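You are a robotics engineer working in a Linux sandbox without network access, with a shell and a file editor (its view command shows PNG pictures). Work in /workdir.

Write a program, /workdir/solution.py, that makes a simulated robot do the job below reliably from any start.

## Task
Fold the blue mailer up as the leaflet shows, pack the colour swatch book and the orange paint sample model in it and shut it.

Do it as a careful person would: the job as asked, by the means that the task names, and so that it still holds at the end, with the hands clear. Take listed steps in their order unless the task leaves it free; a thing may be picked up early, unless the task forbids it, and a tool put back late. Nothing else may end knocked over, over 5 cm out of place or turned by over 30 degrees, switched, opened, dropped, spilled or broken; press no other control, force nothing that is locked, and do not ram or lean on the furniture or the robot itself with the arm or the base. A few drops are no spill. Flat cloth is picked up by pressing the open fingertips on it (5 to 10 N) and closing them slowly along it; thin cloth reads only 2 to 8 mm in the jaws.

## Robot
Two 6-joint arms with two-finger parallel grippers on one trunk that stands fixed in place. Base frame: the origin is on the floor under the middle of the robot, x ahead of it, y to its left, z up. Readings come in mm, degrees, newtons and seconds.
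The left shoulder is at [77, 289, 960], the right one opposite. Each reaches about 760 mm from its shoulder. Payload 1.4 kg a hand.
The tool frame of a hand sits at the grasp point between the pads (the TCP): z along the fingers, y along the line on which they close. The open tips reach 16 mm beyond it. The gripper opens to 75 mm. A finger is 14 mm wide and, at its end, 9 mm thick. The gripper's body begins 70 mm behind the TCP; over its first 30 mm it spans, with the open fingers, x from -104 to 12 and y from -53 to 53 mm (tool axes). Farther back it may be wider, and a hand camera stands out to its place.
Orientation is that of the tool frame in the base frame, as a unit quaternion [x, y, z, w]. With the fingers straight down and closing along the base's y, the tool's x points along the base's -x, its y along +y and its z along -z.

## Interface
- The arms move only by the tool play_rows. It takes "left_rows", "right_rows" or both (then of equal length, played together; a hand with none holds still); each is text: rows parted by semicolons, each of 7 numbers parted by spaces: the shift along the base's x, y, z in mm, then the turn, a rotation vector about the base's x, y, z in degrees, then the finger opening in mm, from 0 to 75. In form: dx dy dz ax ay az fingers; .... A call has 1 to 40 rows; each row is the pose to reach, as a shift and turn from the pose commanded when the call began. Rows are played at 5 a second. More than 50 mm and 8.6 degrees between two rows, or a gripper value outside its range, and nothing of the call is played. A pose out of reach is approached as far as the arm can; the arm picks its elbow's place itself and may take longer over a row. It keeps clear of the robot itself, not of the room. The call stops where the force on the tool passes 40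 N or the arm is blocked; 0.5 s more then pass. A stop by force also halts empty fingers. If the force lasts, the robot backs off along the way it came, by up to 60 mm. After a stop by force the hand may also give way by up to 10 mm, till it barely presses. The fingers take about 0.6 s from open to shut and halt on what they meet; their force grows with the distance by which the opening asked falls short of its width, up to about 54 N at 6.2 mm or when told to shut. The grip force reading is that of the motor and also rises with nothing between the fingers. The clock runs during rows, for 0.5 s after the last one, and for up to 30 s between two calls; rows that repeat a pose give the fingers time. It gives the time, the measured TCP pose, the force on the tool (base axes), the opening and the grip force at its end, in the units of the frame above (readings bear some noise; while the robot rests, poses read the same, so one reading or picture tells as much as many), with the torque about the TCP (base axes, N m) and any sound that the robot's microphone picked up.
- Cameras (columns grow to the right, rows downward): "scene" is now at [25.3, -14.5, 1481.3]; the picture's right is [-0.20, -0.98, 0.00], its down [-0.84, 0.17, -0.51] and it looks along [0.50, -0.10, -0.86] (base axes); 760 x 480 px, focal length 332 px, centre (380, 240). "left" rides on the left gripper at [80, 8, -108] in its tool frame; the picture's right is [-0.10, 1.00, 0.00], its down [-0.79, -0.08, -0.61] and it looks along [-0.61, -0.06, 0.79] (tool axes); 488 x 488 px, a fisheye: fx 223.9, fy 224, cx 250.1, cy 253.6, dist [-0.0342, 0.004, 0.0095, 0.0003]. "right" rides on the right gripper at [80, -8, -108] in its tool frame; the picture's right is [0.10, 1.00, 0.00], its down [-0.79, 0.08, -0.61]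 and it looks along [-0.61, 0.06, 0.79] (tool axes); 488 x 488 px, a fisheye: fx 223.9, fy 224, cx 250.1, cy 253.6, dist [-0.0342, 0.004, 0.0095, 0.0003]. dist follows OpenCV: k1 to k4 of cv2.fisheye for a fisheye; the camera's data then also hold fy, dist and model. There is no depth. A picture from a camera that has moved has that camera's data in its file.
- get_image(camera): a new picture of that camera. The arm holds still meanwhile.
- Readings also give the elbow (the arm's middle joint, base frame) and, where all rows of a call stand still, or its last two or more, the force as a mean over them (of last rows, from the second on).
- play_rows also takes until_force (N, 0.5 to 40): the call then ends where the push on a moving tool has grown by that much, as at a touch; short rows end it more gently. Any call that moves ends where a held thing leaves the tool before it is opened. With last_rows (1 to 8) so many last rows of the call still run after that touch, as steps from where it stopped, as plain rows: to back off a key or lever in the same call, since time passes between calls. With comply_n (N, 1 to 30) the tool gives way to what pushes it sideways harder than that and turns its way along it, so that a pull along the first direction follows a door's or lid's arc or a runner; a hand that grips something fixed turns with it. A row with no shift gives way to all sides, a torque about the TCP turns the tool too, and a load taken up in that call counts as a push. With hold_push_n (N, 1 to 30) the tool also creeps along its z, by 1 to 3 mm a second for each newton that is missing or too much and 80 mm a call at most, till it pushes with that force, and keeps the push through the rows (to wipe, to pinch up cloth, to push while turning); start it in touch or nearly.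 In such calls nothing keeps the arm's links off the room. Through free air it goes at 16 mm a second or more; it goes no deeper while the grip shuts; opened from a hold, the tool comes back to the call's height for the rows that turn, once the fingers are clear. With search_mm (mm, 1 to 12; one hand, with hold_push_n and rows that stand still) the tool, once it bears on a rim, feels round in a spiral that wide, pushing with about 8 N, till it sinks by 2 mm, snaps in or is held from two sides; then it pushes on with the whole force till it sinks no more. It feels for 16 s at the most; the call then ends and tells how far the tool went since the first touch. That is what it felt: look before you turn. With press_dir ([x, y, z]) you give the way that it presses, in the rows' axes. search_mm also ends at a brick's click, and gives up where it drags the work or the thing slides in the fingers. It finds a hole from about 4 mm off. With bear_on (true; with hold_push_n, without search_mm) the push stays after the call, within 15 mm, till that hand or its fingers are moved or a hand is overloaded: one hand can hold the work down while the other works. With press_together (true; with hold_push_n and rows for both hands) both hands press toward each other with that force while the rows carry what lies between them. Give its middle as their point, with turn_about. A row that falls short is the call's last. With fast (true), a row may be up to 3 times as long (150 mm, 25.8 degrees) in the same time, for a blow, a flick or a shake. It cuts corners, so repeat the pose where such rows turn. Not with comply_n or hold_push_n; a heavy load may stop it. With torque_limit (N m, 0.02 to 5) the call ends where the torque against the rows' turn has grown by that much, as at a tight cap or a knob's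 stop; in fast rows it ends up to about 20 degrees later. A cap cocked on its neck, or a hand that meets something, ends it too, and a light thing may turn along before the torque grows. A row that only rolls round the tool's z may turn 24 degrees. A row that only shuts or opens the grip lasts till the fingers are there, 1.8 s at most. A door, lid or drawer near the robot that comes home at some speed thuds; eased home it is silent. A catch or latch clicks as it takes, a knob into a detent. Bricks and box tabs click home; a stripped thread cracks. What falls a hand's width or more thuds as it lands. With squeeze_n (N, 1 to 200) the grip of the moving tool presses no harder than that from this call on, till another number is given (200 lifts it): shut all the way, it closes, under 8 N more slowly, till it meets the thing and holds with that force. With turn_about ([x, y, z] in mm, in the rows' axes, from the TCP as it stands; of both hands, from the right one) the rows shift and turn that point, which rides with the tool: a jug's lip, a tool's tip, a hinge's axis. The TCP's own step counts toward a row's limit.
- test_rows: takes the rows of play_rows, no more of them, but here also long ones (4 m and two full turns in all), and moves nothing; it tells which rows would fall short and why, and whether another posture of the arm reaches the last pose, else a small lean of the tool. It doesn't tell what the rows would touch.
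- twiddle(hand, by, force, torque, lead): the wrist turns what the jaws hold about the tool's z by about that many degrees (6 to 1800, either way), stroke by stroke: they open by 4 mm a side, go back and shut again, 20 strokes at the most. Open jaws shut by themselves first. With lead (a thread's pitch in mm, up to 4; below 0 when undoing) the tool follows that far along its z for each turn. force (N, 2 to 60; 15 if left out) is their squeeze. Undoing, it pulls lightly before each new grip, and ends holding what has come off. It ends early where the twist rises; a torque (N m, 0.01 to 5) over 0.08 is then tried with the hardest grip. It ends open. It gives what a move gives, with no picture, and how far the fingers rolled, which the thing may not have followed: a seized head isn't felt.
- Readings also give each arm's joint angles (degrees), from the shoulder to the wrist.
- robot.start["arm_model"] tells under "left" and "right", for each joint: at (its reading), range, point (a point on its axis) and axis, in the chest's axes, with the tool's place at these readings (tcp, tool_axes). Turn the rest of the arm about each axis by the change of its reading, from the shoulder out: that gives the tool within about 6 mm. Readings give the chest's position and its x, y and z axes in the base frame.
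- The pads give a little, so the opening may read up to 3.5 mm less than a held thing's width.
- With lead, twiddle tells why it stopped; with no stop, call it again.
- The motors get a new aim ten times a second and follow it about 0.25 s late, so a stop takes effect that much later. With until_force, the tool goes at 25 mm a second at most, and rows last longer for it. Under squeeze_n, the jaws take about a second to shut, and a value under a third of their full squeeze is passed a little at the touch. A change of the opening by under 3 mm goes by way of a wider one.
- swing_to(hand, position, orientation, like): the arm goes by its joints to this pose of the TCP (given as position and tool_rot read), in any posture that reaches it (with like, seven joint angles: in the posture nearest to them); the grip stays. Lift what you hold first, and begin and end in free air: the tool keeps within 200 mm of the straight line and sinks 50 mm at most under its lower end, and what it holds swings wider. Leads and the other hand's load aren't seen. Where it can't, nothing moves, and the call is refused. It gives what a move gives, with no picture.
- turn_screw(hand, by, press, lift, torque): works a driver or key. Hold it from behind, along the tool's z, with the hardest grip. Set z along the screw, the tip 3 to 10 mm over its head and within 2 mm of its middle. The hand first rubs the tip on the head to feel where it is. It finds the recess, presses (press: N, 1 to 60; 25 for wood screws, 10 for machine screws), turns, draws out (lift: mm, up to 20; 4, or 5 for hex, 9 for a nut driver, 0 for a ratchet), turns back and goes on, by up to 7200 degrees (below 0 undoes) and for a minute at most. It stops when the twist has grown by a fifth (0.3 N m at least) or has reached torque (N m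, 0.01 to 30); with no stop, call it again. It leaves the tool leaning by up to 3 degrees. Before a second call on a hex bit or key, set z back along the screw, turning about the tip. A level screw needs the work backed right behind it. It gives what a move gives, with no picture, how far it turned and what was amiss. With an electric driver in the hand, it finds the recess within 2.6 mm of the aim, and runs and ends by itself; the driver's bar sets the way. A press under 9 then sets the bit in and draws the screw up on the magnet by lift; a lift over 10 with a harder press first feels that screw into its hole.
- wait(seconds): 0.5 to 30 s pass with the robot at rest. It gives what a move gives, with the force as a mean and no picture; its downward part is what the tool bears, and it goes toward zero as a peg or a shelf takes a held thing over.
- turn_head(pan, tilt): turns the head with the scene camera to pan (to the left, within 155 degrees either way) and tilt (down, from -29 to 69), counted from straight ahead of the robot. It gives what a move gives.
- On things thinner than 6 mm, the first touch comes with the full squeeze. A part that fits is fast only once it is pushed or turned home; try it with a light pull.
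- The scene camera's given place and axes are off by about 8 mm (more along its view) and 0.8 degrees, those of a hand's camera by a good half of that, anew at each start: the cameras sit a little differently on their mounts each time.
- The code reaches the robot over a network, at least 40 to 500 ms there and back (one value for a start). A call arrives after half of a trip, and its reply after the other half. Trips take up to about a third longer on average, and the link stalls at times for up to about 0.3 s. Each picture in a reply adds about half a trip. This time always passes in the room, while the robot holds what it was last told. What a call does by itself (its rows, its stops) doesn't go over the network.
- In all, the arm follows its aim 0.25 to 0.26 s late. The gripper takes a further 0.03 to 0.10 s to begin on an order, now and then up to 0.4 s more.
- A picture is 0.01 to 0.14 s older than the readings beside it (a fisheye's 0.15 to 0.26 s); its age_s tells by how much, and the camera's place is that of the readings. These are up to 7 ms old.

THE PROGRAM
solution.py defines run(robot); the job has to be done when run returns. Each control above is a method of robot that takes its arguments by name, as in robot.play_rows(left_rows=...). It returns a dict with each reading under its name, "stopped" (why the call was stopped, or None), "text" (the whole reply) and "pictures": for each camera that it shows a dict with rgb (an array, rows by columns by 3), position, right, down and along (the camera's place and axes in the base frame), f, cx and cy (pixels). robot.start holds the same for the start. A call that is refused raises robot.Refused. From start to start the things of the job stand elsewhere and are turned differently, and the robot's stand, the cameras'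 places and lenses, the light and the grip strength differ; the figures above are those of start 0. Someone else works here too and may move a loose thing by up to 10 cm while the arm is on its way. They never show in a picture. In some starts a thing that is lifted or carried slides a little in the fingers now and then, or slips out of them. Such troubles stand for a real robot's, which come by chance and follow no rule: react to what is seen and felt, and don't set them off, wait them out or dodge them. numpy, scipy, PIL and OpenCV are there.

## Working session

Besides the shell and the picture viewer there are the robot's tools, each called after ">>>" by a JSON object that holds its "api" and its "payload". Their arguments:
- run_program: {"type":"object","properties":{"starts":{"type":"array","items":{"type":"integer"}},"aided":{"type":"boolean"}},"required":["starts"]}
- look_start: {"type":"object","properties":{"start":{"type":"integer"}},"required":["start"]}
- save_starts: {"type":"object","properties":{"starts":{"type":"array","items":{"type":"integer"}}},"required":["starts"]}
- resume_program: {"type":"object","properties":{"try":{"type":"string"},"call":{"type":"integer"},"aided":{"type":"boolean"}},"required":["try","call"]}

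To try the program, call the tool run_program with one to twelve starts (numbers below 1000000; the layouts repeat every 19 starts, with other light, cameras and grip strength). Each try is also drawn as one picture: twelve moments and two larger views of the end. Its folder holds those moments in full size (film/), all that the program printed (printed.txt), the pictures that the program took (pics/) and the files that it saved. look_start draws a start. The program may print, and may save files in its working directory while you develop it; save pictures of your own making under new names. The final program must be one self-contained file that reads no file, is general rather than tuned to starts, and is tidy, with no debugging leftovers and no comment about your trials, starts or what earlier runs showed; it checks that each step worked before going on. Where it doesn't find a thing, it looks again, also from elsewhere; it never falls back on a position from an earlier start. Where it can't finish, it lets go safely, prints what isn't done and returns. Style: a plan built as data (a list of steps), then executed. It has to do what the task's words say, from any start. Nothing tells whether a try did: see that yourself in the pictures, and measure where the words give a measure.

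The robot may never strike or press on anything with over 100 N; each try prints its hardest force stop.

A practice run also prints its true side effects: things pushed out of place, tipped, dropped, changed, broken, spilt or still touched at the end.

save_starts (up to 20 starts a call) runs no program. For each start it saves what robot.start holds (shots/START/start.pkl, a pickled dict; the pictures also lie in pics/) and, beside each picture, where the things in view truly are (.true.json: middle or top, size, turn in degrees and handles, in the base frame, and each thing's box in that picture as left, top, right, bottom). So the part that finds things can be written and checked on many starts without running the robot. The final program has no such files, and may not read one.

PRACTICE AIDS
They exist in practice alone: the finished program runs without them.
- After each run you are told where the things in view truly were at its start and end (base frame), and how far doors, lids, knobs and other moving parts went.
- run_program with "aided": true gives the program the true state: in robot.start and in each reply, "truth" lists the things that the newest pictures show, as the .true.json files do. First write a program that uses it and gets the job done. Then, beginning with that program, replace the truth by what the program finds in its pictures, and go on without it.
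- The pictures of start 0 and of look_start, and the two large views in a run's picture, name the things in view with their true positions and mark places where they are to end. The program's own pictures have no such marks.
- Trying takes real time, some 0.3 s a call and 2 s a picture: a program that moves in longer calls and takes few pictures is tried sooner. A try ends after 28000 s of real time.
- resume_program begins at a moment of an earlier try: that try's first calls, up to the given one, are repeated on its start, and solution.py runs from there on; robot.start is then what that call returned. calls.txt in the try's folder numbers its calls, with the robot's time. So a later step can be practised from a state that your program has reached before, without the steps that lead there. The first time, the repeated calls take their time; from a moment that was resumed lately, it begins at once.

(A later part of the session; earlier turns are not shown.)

View /workdir/v/pack055.png

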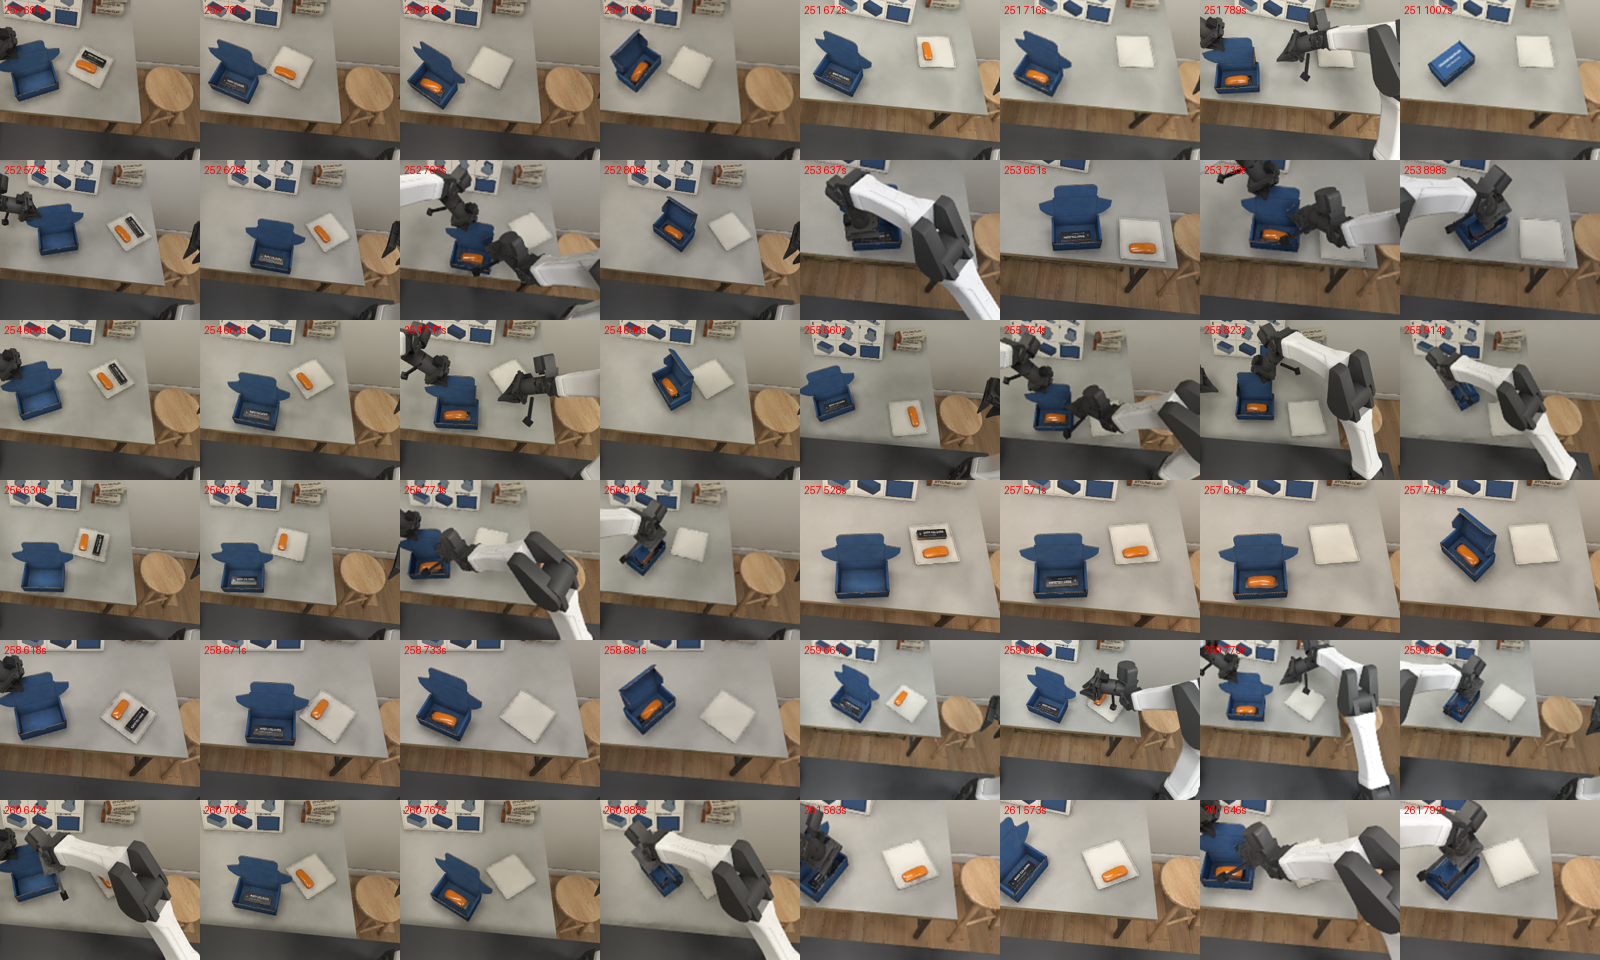

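```bash
cd /workdir && sed -n 1,560p solution.py
```

```text
"""Folds the blue mailer as the leaflet shows, packs the swatch book and the paint sample in it, and shuts it.

The mailer is a tree of panels. Its place and creases, and the errors of the cameras and the soft arms, are estimated
by fitting the panels' edges to pictures. Each fold is a series of hand poses in the mailer's frame; before it, the
mailer is carried to where both arms reach those poses. PLAN, at the end, lists the steps and what each has to leave.
"""
import copy
import itertools
from contextlib import suppress
from typing import NamedTuple

import cv2
import numpy as np
from scipy import ndimage
from scipy.optimize import least_squares
from scipy.sparse import coo_matrix
from scipy.sparse.csgraph import dijkstra
from scipy.spatial.transform import Rotation

# ---------------------------------------------------------------- geometry (mm, degrees, newtons)

X, Y, Z = np.eye(3)
RAD = np.pi / 180


def vec(*values):
    return np.array(values, float)


def cos(degrees):
    return np.cos(degrees * RAD)


def sin(degrees):
    return np.sin(degrees * RAD)


def unit(v):
    return v / (np.linalg.norm(v, axis=-1, keepdims=True) + 1e-12)


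def wrap(degrees):
    return (degrees + 180) % 360 - 180


def spin(rotation_vector):
    """The matrix of a rotation vector given in degrees."""
    return Rotation.from_rotvec(np.asarray(rotation_vector) * RAD).as_matrix()


def rotvec(matrix):
    return Rotation.from_matrix(matrix).as_rotvec() / RAD


def frame(axes, origin):
    matrix = np.eye(4)
    matrix[:3, :3], matrix[:3, 3] = axes, origin
    return matrix


def into(matrix, points):
    """Points of a frame, in the coordinates of its parent."""
    return np.asarray(points, float) @ matrix[:3, :3].T + matrix[:3, 3]


def out_of(matrix, points):
    return (points - matrix[:3, 3]) @ matrix[:3, :3]


def steps(start, end, *sizes):
    """Even steps from start (left out) to end."""
    return np.linspace(start, end, int(np.max(abs(end - start) / vec(*sizes))) + 2)[1:]


def inside(points, polygon):
    a, b = polygon, np.roll(polygon, -1, 0)
    x, y = points[:, :1], points[:, 1:2]
    cut = a[:, 0] + (y - a[:, 1]) * (b[:, 0] - a[:, 0]) / (b[:, 1] - a[:, 1] + 1e-12)
    return (((a[:, 1] > y) != (b[:, 1] > y)) & (x < cut)).sum(1) % 2 == 1


def polygon_distance(points, polygon):
    """Distance of points in space from a polygon that lies in the plane z = 0."""
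    edge, offset = np.roll(polygon, -1, 0) - polygon, points[:, None, :2] - polygon
    share = np.clip((offset * edge).sum(-1) / (edge * edge).sum(-1), 0, 1)
    beside = np.linalg.norm(offset - share[..., None] * edge, axis=-1).min(1)
    return np.hypot(np.where(inside(points, polygon), 0, beside), points[:, 2])


# ---------------------------------------------------------------- the arms
# A hand's pose is the point between its fingertips and its tool axes.

LEFT, RIGHT = HANDS = 'left', 'right'
SIGN = {LEFT: 1, RIGHT: -1}
OTHER = {LEFT: RIGHT, RIGHT: LEFT}
TIP = 16
DOWN = np.diag([-1., 1, -1])
WRIST = vec(-44, 0, -182.3)
UPPER_ARM, FOREARM, WRIST_LINK, ELBOW_BEND, MOTOR_RADIUS = 264, 252.24, 74, 13.77, 38
JOINT_RANGE = vec([-148, 173], [-88, 118], [2, 175], [-88, 88], [2, 178], [-118, 118])
JOINT_STIFFNESS = vec(80, 80, 80, 10, 10, 10) * 1000 * RAD ** 2  # N mm per square degree
STAND_FRONT, STAND_TOP, CHEST = 155, 880, vec(0, 0, 960)


def arm_root(hand):
    return vec(60, 300 * SIGN[hand], 960)


def arm_links(hand, q):
    """Shoulder, elbow, forearm's end and wrist of an arm with the joint angles q."""
    heading = -SIGN[hand] * q[..., 0]
    out = np.stack([cos(heading), sin(heading), 0 * heading], -1)
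    points = [arm_root(hand) + 20 * out]
    for length, pitch in ((UPPER_ARM, q[..., 1]), (FOREARM, q[..., 1] + q[..., 2] - ELBOW_BEND),
                          (WRIST_LINK, q[..., 1:4].sum(-1))):
        points.append(points[-1] + length * (sin(pitch)[..., None] * out + cos(pitch)[..., None] * Z))
    return points


def wrist_motor(hand, q):
    """The middles of two balls that hold the motor which stands out from the wrist."""
    heading, pitch = -SIGN[hand] * q[..., 0], q[..., 1:4].sum(-1) - 90
    ahead = np.stack([cos(heading) * sin(pitch), sin(heading) * sin(pitch), cos(pitch)], -1)
    return arm_links(hand, q)[-1][..., None, :] + vec(35, 70)[:, None] * ahead[..., None, :]


def hand_pose(hand, q):
    s = SIGN[hand]
    axes = Rotation.from_euler('ZYX', [-s * q[0], q[1:4].sum() - 180, s * (q[4] - 90)], degrees=True).as_matrix()
    axes = axes @ spin(Z * s * q[5]) @ DOWN
    return arm_links(hand, q)[-1] - axes @ WRIST, axes


def solve_joints(hand, tip, axes):
    """Joint angles for poses, and the room (about in degrees) that they leave to the arm's limits."""
    s, wrist = SIGN[hand], tip + axes @ WRIST
    reach = wrist - arm_root(hand)
    heading = np.arctan2(reach[..., 1], reach[..., 0])
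    c, n, m = np.cos(heading)[..., None], np.sin(heading)[..., None], axes @ DOWN
    ahead, across = c * m[..., 0, :] + n * m[..., 1, :], c * m[..., 1, :] - n * m[..., 0, :]
    pitch = np.arctan2(ahead[..., 2], m[..., 2, 2]) + np.pi
    r = np.hypot(reach[..., 0], reach[..., 1]) - 20 - WRIST_LINK * np.sin(pitch)
    z = reach[..., 2] - WRIST_LINK * np.cos(pitch)
    stretch = (r * r + z * z - UPPER_ARM ** 2 - FOREARM ** 2) / (2 * UPPER_ARM * FOREARM)
    bend = np.arccos(np.clip(stretch, -1, 1))
    shoulder = np.arctan2(r, z) - np.arctan2(FOREARM * np.sin(bend), UPPER_ARM + FOREARM * np.cos(bend))
    elbow = bend + ELBOW_BEND * RAD
    q = np.stack([-s * heading, shoulder, elbow, pitch - shoulder - elbow,
                  np.pi / 2 - s * np.arcsin(np.clip(across[..., 2], -1, 1)),
                  s * np.arctan2(across[..., 0], across[..., 1])], -1) / RAD
    room = np.minimum(q - JOINT_RANGE[:, 0], JOINT_RANGE[:, 1] - q).min(-1)
    room = np.minimum(room, .7 * (q[..., 2] - 32) - 200 * np.maximum(stretch - 1, 0))
    links, camera = arm_links(hand, q), tip + axes @ vec(80, 0, -136)
    upper, offset = unit(links[1] - links[0]), camera - links[0]
    offset = offset - upper * np.maximum((offset * upper).sum(-1, keepdims=True), 0)
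    room = np.minimum(room, (np.linalg.norm(offset, axis=-1) - 74) / 2.5)
    room = np.minimum(room, (np.linalg.norm(tip + axes @ vec(-46, 0, -101) - arm_root(hand), axis=-1) - 150) / 2.5)
    for point, radius in ((links[1], 145), (wrist, 192)):
        room = np.minimum(room, (np.linalg.norm(point - CHEST, axis=-1) - radius) / 2.5)
    for point, radius in ((wrist, 58), (links[2], 58), (camera, 40), (tip + axes @ vec(-90, 0, -101), 55),
                          (tip - 75 * axes[..., 2], 55)):
        gap = np.hypot(np.maximum(point[..., 0] - STAND_FRONT, 0), np.maximum(point[..., 2] - STAND_TOP, 0))
        room = np.minimum(room, (gap - radius) / 2.5)
    return q, room


def jacobian(hand, q, offset):
    """Shift of a point of the tool, and its turn, for a degree of each joint."""
    tip, axes = hand_pose(hand, q)
    moved = [hand_pose(hand, q + step) for step in .01 * np.eye(6)]
    return 100 * np.array([np.r_[t + a @ offset - tip - axes @ offset, rotvec(a @ axes.T)] for t, a in moved]).T


def lattice(spans, pitch):
    return vec(*itertools.product(*[np.linspace(a, b, int(np.ceil(abs(b - a) / pitch)) + 1) for a, b in spans]))


def finger_points(gap, pitch=4):
    """Points of both fingers, in the tool's axes from between the tips."""
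    slices = []
    for side, back in itertools.product((1, -1), np.arange(0, 86, pitch)):
        thickness = np.interp(back, [0, 27, 58, 86], [2.5, 7.3, 20, 16])
        width = np.interp(back, [0, 56, 86], [6.6, 45, 60])
        slices.append(lattice([(-width, 6.9), (side * gap / 2, side * (gap / 2 + thickness)), (-back, -back)], pitch))
    return np.concatenate(slices)


HAND_PARTS = [lattice(part, 28) for part in (  # the gripper's body, the wrist and the camera
    [(-104, 12), (-53, 53), (-86, -116)], [(-80, -8), (-36, 36), (-116, -220)], [(12, 104), (-22, 22), (-110, -150)])]
HAND_BODY = np.concatenate(HAND_PARTS)


def arm_parts(hand, q, gap):
    """The parts of an arm from the fingers up, each as points whose hull holds it."""
    (tip, axes), links, ball = hand_pose(hand, q), arm_links(hand, q), 60 * unit(lattice([(-1, 1)] * 3, 1))
    fingers = finger_points(gap, 12)
    parts = [fingers[side * fingers[:, 1] >= 0] for side in (1, -1)] + HAND_PARTS
    motor = np.concatenate([middle + ball * MOTOR_RADIUS / 60 for middle in wrist_motor(hand, q)])
    return [part @ axes.T + tip for part in parts] + [np.r_[a + ball, b + ball] for a, b in zip(links, links[1:])] + [motor]


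def tool_axes(along, closing):
    along = unit(along)
    closing = unit(closing - along * (along @ closing))
    return np.c_[np.cross(closing, along), closing, along]


def leaning(toward, tilt, closing=None):
    """Fingers down, the hand leaning toward an azimuth; closing is the azimuth of its y axis when upright."""
    closing = toward if closing is None else closing
    return spin(tilt * vec(-sin(toward), cos(toward), 0)) @ spin(Z * (closing - 90)) @ DOWN


class Way(NamedTuple):
    """A pose of a hand, as a rule in the mailer's frame."""
    at: np.ndarray
    axes: np.ndarray
    gap: float = 0    # the opening of the fingers
    press: float = 0  # the force with which it bears down
    pad: int = 0      # 0: `at` lies between the fingertips; +1 or -1: at the tip on that side of the tool's y

    def but(self, shift=(0, 0, 0), back=0, **changes):
        return self._replace(at=self.at + shift - back * self.axes[:, 2], **changes)

    @property
    def tip(self):
        return self.at - self.axes[:, 1] * self.pad * self.gap / 2

    def on(self, side):
        """The pose, worked out for the mailer's left side, for either side."""
        flip = vec(SIGN[side], 1, 1)
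        return self._replace(at=self.at * flip, axes=self.axes * flip[:, None] * vec(1, SIGN[side], 1),
                             pad=self.pad * SIGN[side])


# ---------------------------------------------------------------- the mailer
# Its frame lies in the middle of the base: x to the right, y toward the lid, z up from the card's middle plane.

TABLE, CARD = 740, 2.5


def place_frame(place, height=TABLE + CARD / 2):
    """The frame of a thing on the table; a place is its x, y and yaw."""
    return frame(spin(Z * place[2]), vec(*place[:2], height))


def at_places(places, points):
    """For each place of the mailer, these points of its frame in the base frame."""
    turns = Rotation.from_euler('z', places[:, 2:], degrees=True).as_matrix()
    return points @ turns.transpose(0, 2, 1) + np.c_[places[:, :2], np.full(len(places), TABLE)][:, None]


class Panel(NamedTuple):
    parent: str
    crease: np.ndarray   # a point of the crease, in the flat blank
    outward: np.ndarray  # the direction from the crease into the panel
    outline: np.ndarray

    @property
    def corners(self):
        return np.pad(self.outline, ((0, 0), (0, 1)))


def mailer_panels():
    def both(*half):
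        return np.r_[vec(*half), vec(*half)[::-1] * (-1, 1)]

    panels = {
        'base': Panel('', 0 * X, 0 * X, both((88.3, -51.5), (88.3, 51.5))),
        'front': Panel('base', -51.5 * Y, -Y, both((.1, -102), (7, -105), (10, -112.3), (85, -112.3), (85, -51.5))),
        'back': Panel('base', 51.5 * Y, Y, both((85, 51.5), (85, 112.4))),
        'lid': Panel('back', 112.4 * Y, Y, both((77, 112.4), (77, 212))),
        'flap': Panel('lid', 212 * Y, Y, both((72, 212), (72, 252), (67, 264), (55, 269)))}
    ear = vec((85, 54), (127, 54), (131, 58), (131, 96), (105, 109), (85, 112))
    for side in HANDS:
        for name, parent, crease, outline in (
                ('front ear', 'front', 85, ear * (1, -1)),
                ('back ear', 'back', 85, ear),
                ('outer', 'base', 88.3, vec((88.3, -52), (149.4, -52), (149.4, 52), (88.3, 52))),
                ('top', side + ' outer', 149.4, vec((149.4, -49), (156.3, -48.5), (156.3, 48.5), (149.4, 49))),
                ('inner', side + ' top', 156.3, vec((156.3, -48.5), (213.5, -45.5), (213.5, -11), (216.5, -9),
                                                    (216.5, 9), (213.5, 11), (213.5, 45.5), (156.3, 48.5))),
                ('wing', 'lid', 77, vec((77, 113.5), (85, 114.5), (97, 120), (113, 135), (128, 160), (128, 189),
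                                        (77, 208)))):
            s = -SIGN[side]
            panels[f'{side} {name}'] = Panel(parent, s * crease * X, s * X, outline * (s, 1))
    return panels


PANELS = mailer_panels()
CREASES = list(PANELS)[1:]


def panel_frames(angles):
    """For each panel, the frame that takes the flat blank to where that panel stands."""
    frames = {'base': np.eye(4)}
    for name in CREASES:
        panel = PANELS[name]
        axes = spin(np.cross(panel.outward, Z) * angles.get(name, 0))
        frames[name] = frames[panel.parent] @ frame(axes, panel.crease - axes @ panel.crease)
    return frames


def card_distance(points, frames):
    return np.min([polygon_distance(out_of(matrix, points), PANELS[name].outline) for name, matrix in frames.items()], 0)


def touching(frames, name, point, axes):
    """The pose in which shut fingers just touch the outer face of a panel, their tip at a point of the blank."""
    matrix = frames[name]
    tip = into(matrix, vec(*point, 0))
    fingers = out_of(matrix, SHUT_FINGERS @ axes.T + tip)
    depth = fingers[inside(fingers, PANELS[name].outline), 2].max(initial=2)
    return Way(tip - matrix[:3, 2] * (depth + CARD / 2), axes)


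SHUT_FINGERS = finger_points(0)


class Hinge:
    """Poses of a hand that points at a crease, with its fingers closing across the card."""

    def __init__(self, name, along, slant=0, flip=1, angles=None):
        panel = PANELS[name]
        parent = panel_frames(angles or {})[panel.parent] if panel.parent != 'base' else np.eye(4)
        line = np.abs(np.cross(panel.outward, Z))
        self.name, self.along, self.slant, self.flip, self.angles = name, along, slant, flip, angles or {}
        self.origin = into(parent, panel.crease + along * line)
        self.out, self.up, self.line = (parent[:3, :3] @ v for v in (panel.outward, Z, line))
        self.width = np.sort((panel.outline - panel.crease[:2]) @ panel.outward[:2])[-4 if 'inner' in name else -1]
        self.corner = 6.7 * abs(sin(slant))  # how far the corner of a slanted fingertip leads its middle

    def __eq__(self, other):
        return all(getattr(self, key) == getattr(other, key) for key in ('name', 'along', 'slant', 'flip'))

    def at(self, angles):
        """The same hold, with the creases at other angles."""
        return Hinge(self.name, self.along, self.slant, self.flip, angles)

    def depth(self, radius):
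        """How far fingers that pinch at this radius have to draw back to be free of the panel."""
        if self.name == 'lid':  # the fingers come in over the flap's corner or over a wing
            return ((72 if abs(self.slant) < 50 else 120) + 10 - abs(self.along)) / sin(abs(self.slant))
        return (self.width - radius) / cos(self.slant)

    def way(self, out, up, angle, gap, press=0, pad=0):
        """pad +1 places the finger on the side of the panel's inner face, -1 the other one."""
        radial, normal = cos(angle) * self.out + sin(angle) * self.up, cos(angle) * self.up - sin(angle) * self.out
        axes = tool_axes(-cos(self.slant) * radial - sin(self.slant) * self.line, self.flip * normal)
        return Way(self.origin + out * self.out + up * self.up, axes, gap, press, self.flip * pad)

    def grip(self, angle, radius, gap=0, press=0):
        return self.way(radius * cos(angle), radius * sin(angle), angle, gap, press)


# ---------------------------------------------------------------- pictures


class View:
    """A picture with its lens. A camera is a frame with x to the right, y down and z along the view."""

    def __init__(self, name, picture):
        self.name = name
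        self.given = frame(np.c_[picture['right'], picture['down'], picture['along']], picture['position'])
        self.focal, self.centre = vec(picture['f'], picture.get('fy', picture['f'])), vec(picture['cx'], picture['cy'])
        self.dist = picture.get('dist')
        rgb = picture['rgb'].astype(np.float32)
        light = rgb.sum(2)
        table = (light > np.percentile(light, 70)) & (abs(rgb[..., 2] - rgb[..., 0]) < .1 * light)
        self.rgb = rgb / np.median(rgb[table] if table.sum() > 1000 else rgb[light > np.percentile(light, 70)], 0)
        self.light, self.blue = self.rgb.mean(2), self.rgb[..., 2] - self.rgb[..., 0]
        self.card, self.hidden = self.blue > .3 * (self.light + .05), np.zeros(light.shape, np.float32)

    def project(self, camera, points):
        local = out_of(camera, points)
        if self.dist is None:
            return self.centre + self.focal * local[..., :2] / np.maximum(local[..., 2:], 1)
        radius = np.hypot(local[..., 0], local[..., 1]) + 1e-9
        angle = np.minimum(np.arctan2(radius, local[..., 2]), 1.6)
        return self.centre + self.focal * local[..., :2] * (angle * self.stretch(angle) / radius)[..., None]

    def stretch(self, angle):
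        return np.polyval([*self.dist[::-1], 1], angle ** 2)

    def holds(self, pixels, border=4):
        return ((pixels > border) & (pixels < vec(*self.light.shape[::-1]) - 1 - border)).all(-1)

    def hide(self, camera, parts):
        """Marks what these parts of the robot may cover."""
        for part in parts:
            ahead = part[out_of(camera, part)[:, 2] > 10]
            if len(ahead):
                cv2.fillConvexPoly(self.hidden, cv2.convexHull(self.project(camera, ahead).astype(np.int32)), 1)
        if self.dist is not None:  # the black corners of a fisheye's picture
            self.hidden[np.hypot(*(np.indices(self.light.shape) - self.centre[::-1, None, None])) > 236] = 1
        self.hidden = cv2.dilate(self.hidden, np.ones((9, 9))) * ~self.card
        self.mailer = self.evidence('mailer')

    def evidence(self, thing):
        """For each pixel 1 if it has the thing's colour, -1 if not, and 0 if the thing may lie behind it."""
        red, green, blue = np.moveaxis(self.rgb, 2, 0)
        orange = (red - blue > .55 * red + .06) & (green < .7 * red)
        dark = (self.light < .45) & ~self.card & ~orange
        own, unsure = {'mailer': (self.card, dark | orange), 'model': (orange, self.hidden),
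                       'book': (dark & (self.hidden == 0) & (red - blue < .3 * self.light + .05), orange)}[thing]
        if thing != 'mailer':  # print and glints
            own = cv2.morphologyEx(np.uint8(own), cv2.MORPH_CLOSE, np.ones((7, 7)))
        return np.where(own, 1, (self.hidden - 1) * (1 - unsure)).astype(np.float32)

    def match(self, camera, thing, solids, place, reach, turns, pitch):
        """Slides and turns a shape, made of convex solids, about a place.

        Gives the place at which the shape and its surroundings agree best with the picture, and how well (1 at best).
        """
        def shadow(points):
            return (eye + (points - eye) * (level - eye[2]) / np.minimum(points[:, 2:] - eye[2], -20))[:, :2]

        eye, level, found = camera[:3, 3], np.median(np.concatenate(solids)[:, 2]), []
        shapes = [[(shadow(into(place_frame(place + turn * Z, 0), solid)) - place[:2]) / pitch for solid in solids]
                  for turn in turns]
        half, reach = int(max(abs(part).max() for shape in shapes for part in shape)) + 6, int(reach / pitch)
        offsets = pitch * np.arange(-half - reach, half + reach + 1)
        cells = np.stack(np.broadcast_arrays(*np.meshgrid(place[0] + offsets, place[1] + offsets), level), -1)
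        plan = sample(self.evidence(thing), self.project(camera, cells))
        for turn, shape in zip(turns, shapes):
            inner = np.zeros((2 * half + 1,) * 2, np.float32)
            for part in shape:
                cv2.fillConvexPoly(inner, cv2.convexHull(np.int32(16 * (part + half) + .5)), 1, shift=4)
            template = 2 * inner - cv2.dilate(inner, np.ones((9, 9)))
            scores = cv2.matchTemplate(plan, template, cv2.TM_CCORR) / abs(template).sum()
            found.append((scores.max(), *(pitch * (vec(*cv2.minMaxLoc(scores)[3]) - reach)), turn))
        score, *move = max(found)
        return place + move, score


def sample(image, pixels):
    return ndimage.map_coordinates(image, [pixels[..., 1], pixels[..., 0]], order=1)


def nudged(camera, change):
    return camera @ frame(spin(change[3:]), change[:3])


def peak_offset(before, peak, after):
    return np.clip(.5 * (before - after) / np.minimum(before - 2 * peak + after, -1e-6), -.5, .5)


def find_mount(view, nominal, gap):
    """Where a hand's camera truly sits on its gripper, from the outline of the fingers in its picture."""
    points, directions = [], []
    for side in (1, -1):
        corners = vec((-44.9, 0, -56), (-6.6, 0, 0), (6.9, 0, 0), (6.9, 2.52, 0), (6.9, 7.28, -27.2), (6.9, 20.2, -58.3))
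        corners = (corners + gap / 2 * Y) * (1, side, 1)
        for a, b, count in zip(corners, corners[1:], (14, 3, 1, 10, 12)):
            points += [a + (b - a) * share for share in (np.arange(count) + .7) / (count + .4)]
            directions += [side * unit(b - a)] * count
    points, directions, change = np.array(points), np.array(directions), np.zeros(6)
    for reach in (16, 10, 5, 3, 2):
        pixels = view.project(nudged(nominal, change), points)
        along = view.project(nudged(nominal, change), points + .3 * directions) - pixels
        normal = unit(np.c_[along[:, 1], -along[:, 0]])
        offsets = np.arange(-reach - 2, reach + 2.01, .5)
        light = sample(view.light, pixels[:, None] + offsets[:, None] * normal[:, None]) + .04
        dark = np.median(sample(view.light, pixels - 3 * normal)) + .04
        rise = light[:, 6:-2] + light[:, 5:-3] - light[:, 3:-5] - light[:, 2:-6]
        rise *= (light[:, :-8] < 1.7 * dark) & (light[:, 8:] > 1.35 * light[:, :-8])
        rows, best = np.arange(len(points)), rise[:, 1:-1].argmax(1) + 1
        found = rise[rows, best] > .4 * dark
        shift = offsets[4:-4][best] + .5 * peak_offset(*(rise[rows, best + k] for k in (-1, 0, 1)))
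        edge = pixels + normal * shift[:, None]

        def misfit(x):
            return np.r_[2 * ((view.project(nudged(nominal, x), points) - edge) * normal).sum(1)[found],
                         x[:3] / 4, x[3:] / .46]

        change = least_squares(misfit, change, loss='soft_l1', f_scale=max(1, reach / 4)).x
    return change, (abs(misfit(change)[:-6]) < 1.5).sum() / len(points)


# ---------------------------------------------------------------- the mailer's edges in a picture

def rim_table():
    """Points along the outlines: panel, place, outward normal and the panel across a crease (or -1)."""
    rows = []
    for index, panel in enumerate(PANELS.values()):
        a, b = panel.outline, np.roll(panel.outline, -1, 0)
        sense = np.sign(np.sum(a[:, 0] * b[:, 1] - a[:, 1] * b[:, 0]))
        for start, edge in zip(a, b - a):
            length = np.linalg.norm(edge)
            normal = sense * vec(edge[1], -edge[0]) / length
            for run in np.linspace(3, length - 3, int(length / 4)) if length > 8 else ():
                point = start + edge * run / length
                across = [k for k, other in enumerate(PANELS.values())
                          if k != index and inside((point + normal)[None], other.outline)[0]]
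                rows.append([index, *point, *normal, (across + [-1])[0]])
    return np.array(rows)


def carried_by(name):
    return [] if name == 'base' else carried_by(PANELS[name].parent) + [name]


RIM = rim_table()
MOVES_WITH = np.array([[crease in carried_by(name) for crease in CREASES] for name in PANELS])


def ray_hits(origin, rays, frames):
    """The distance along each ray to each panel."""
    hits = []
    for matrix, panel in zip(frames, PANELS.values()):
        start, local = out_of(matrix, origin), rays @ matrix[:3, :3]
        run = -start[2] / np.where(abs(local[:, 2]) < 1e-9, 1e-9, local[:, 2])
        hits.append(np.where((run > 0) & inside(start[:2] + local[:, :2] * run[:, None], panel.outline), run, np.inf))
    return np.array(hits)


class Edges(NamedTuple):
    panel: np.ndarray
    point: np.ndarray
    outward: np.ndarray
    along: np.ndarray
    plain: np.ndarray  # whether something other than blue card lies beyond the edge


def visible_edges(camera, frames):
    panel, across, eye = RIM[:, 0].astype(int), RIM[:, 5].astype(int), camera[:3, 3]
    matrix = frames[panel]
    normal, outward = matrix[:, :3, 2], np.einsum('nij,nj->ni', matrix[:, :3, :2], RIM[:, 3:5])
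    point = np.einsum('nij,nj->ni', matrix[:, :3, :2], RIM[:, 1:3]) + matrix[:, :3, 3]
    sight = unit(eye - point)
    facing = (sight * normal).sum(1)
    point = point + CARD / 2 * normal * np.sign(facing)[:, None]
    bent = (frames[across][:, :3, 2] * normal).sum(1) < .9
    shown = np.flatnonzero((abs(facing) > .12) & ((across < 0) | bent) & (sight @ camera[:3, 2] < -.3))

    def behind(targets):
        hits = ray_hits(eye, unit(targets - eye), frames)
        hits[panel[shown], np.arange(len(shown))] = np.inf
        return hits.min(0) - np.linalg.norm(point[shown] - eye, axis=1)

    shown = shown[behind(point[shown] - 2 * outward[shown]) > -3]
    depth = behind(point[shown] + 3 * outward[shown] / np.maximum(abs(facing[shown]), .4)[:, None])
    cut = (across[shown] < 0) & ((sight * outward).sum(1)[shown] > .25)
    keep = depth > np.where(across[shown] < 0, 8, -6)
    plain, shown = (np.isinf(depth) | cut)[keep], shown[keep]
    return Edges(panel[shown], point[shown], outward[shown], np.cross(normal, outward)[shown], plain)


def trace_edges(view, camera, edges, reach):
    """Looks across each edge: its normal in the picture, how far off it is, whether it's found or at least in view."""
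    pixels = view.project(camera, edges.point)
    along = unit(view.project(camera, edges.point + .5 * edges.along) - pixels)
    normal = np.c_[along[:, 1], -along[:, 0]]
    normal *= np.sign((normal * (view.project(camera, edges.point + .5 * edges.outward) - pixels)).sum(1))[:, None]
    offsets = np.arange(-reach - 3, reach + 3.01, .5)
    grid = pixels[:, None, None] + offsets[:, None, None] * normal[:, None, None] + \
        vec(-2, 0, 2)[:, None] * along[:, None, None]
    blue, light = sample(view.blue, grid).mean(2), sample(view.light, grid).mean(2)
    card = blue > .3 * (light + .05)
    dark = (blue < .2 * (light + .05)) & ((light < .33) | (sample(view.hidden, grid[:, :, 1]) > .5))
```

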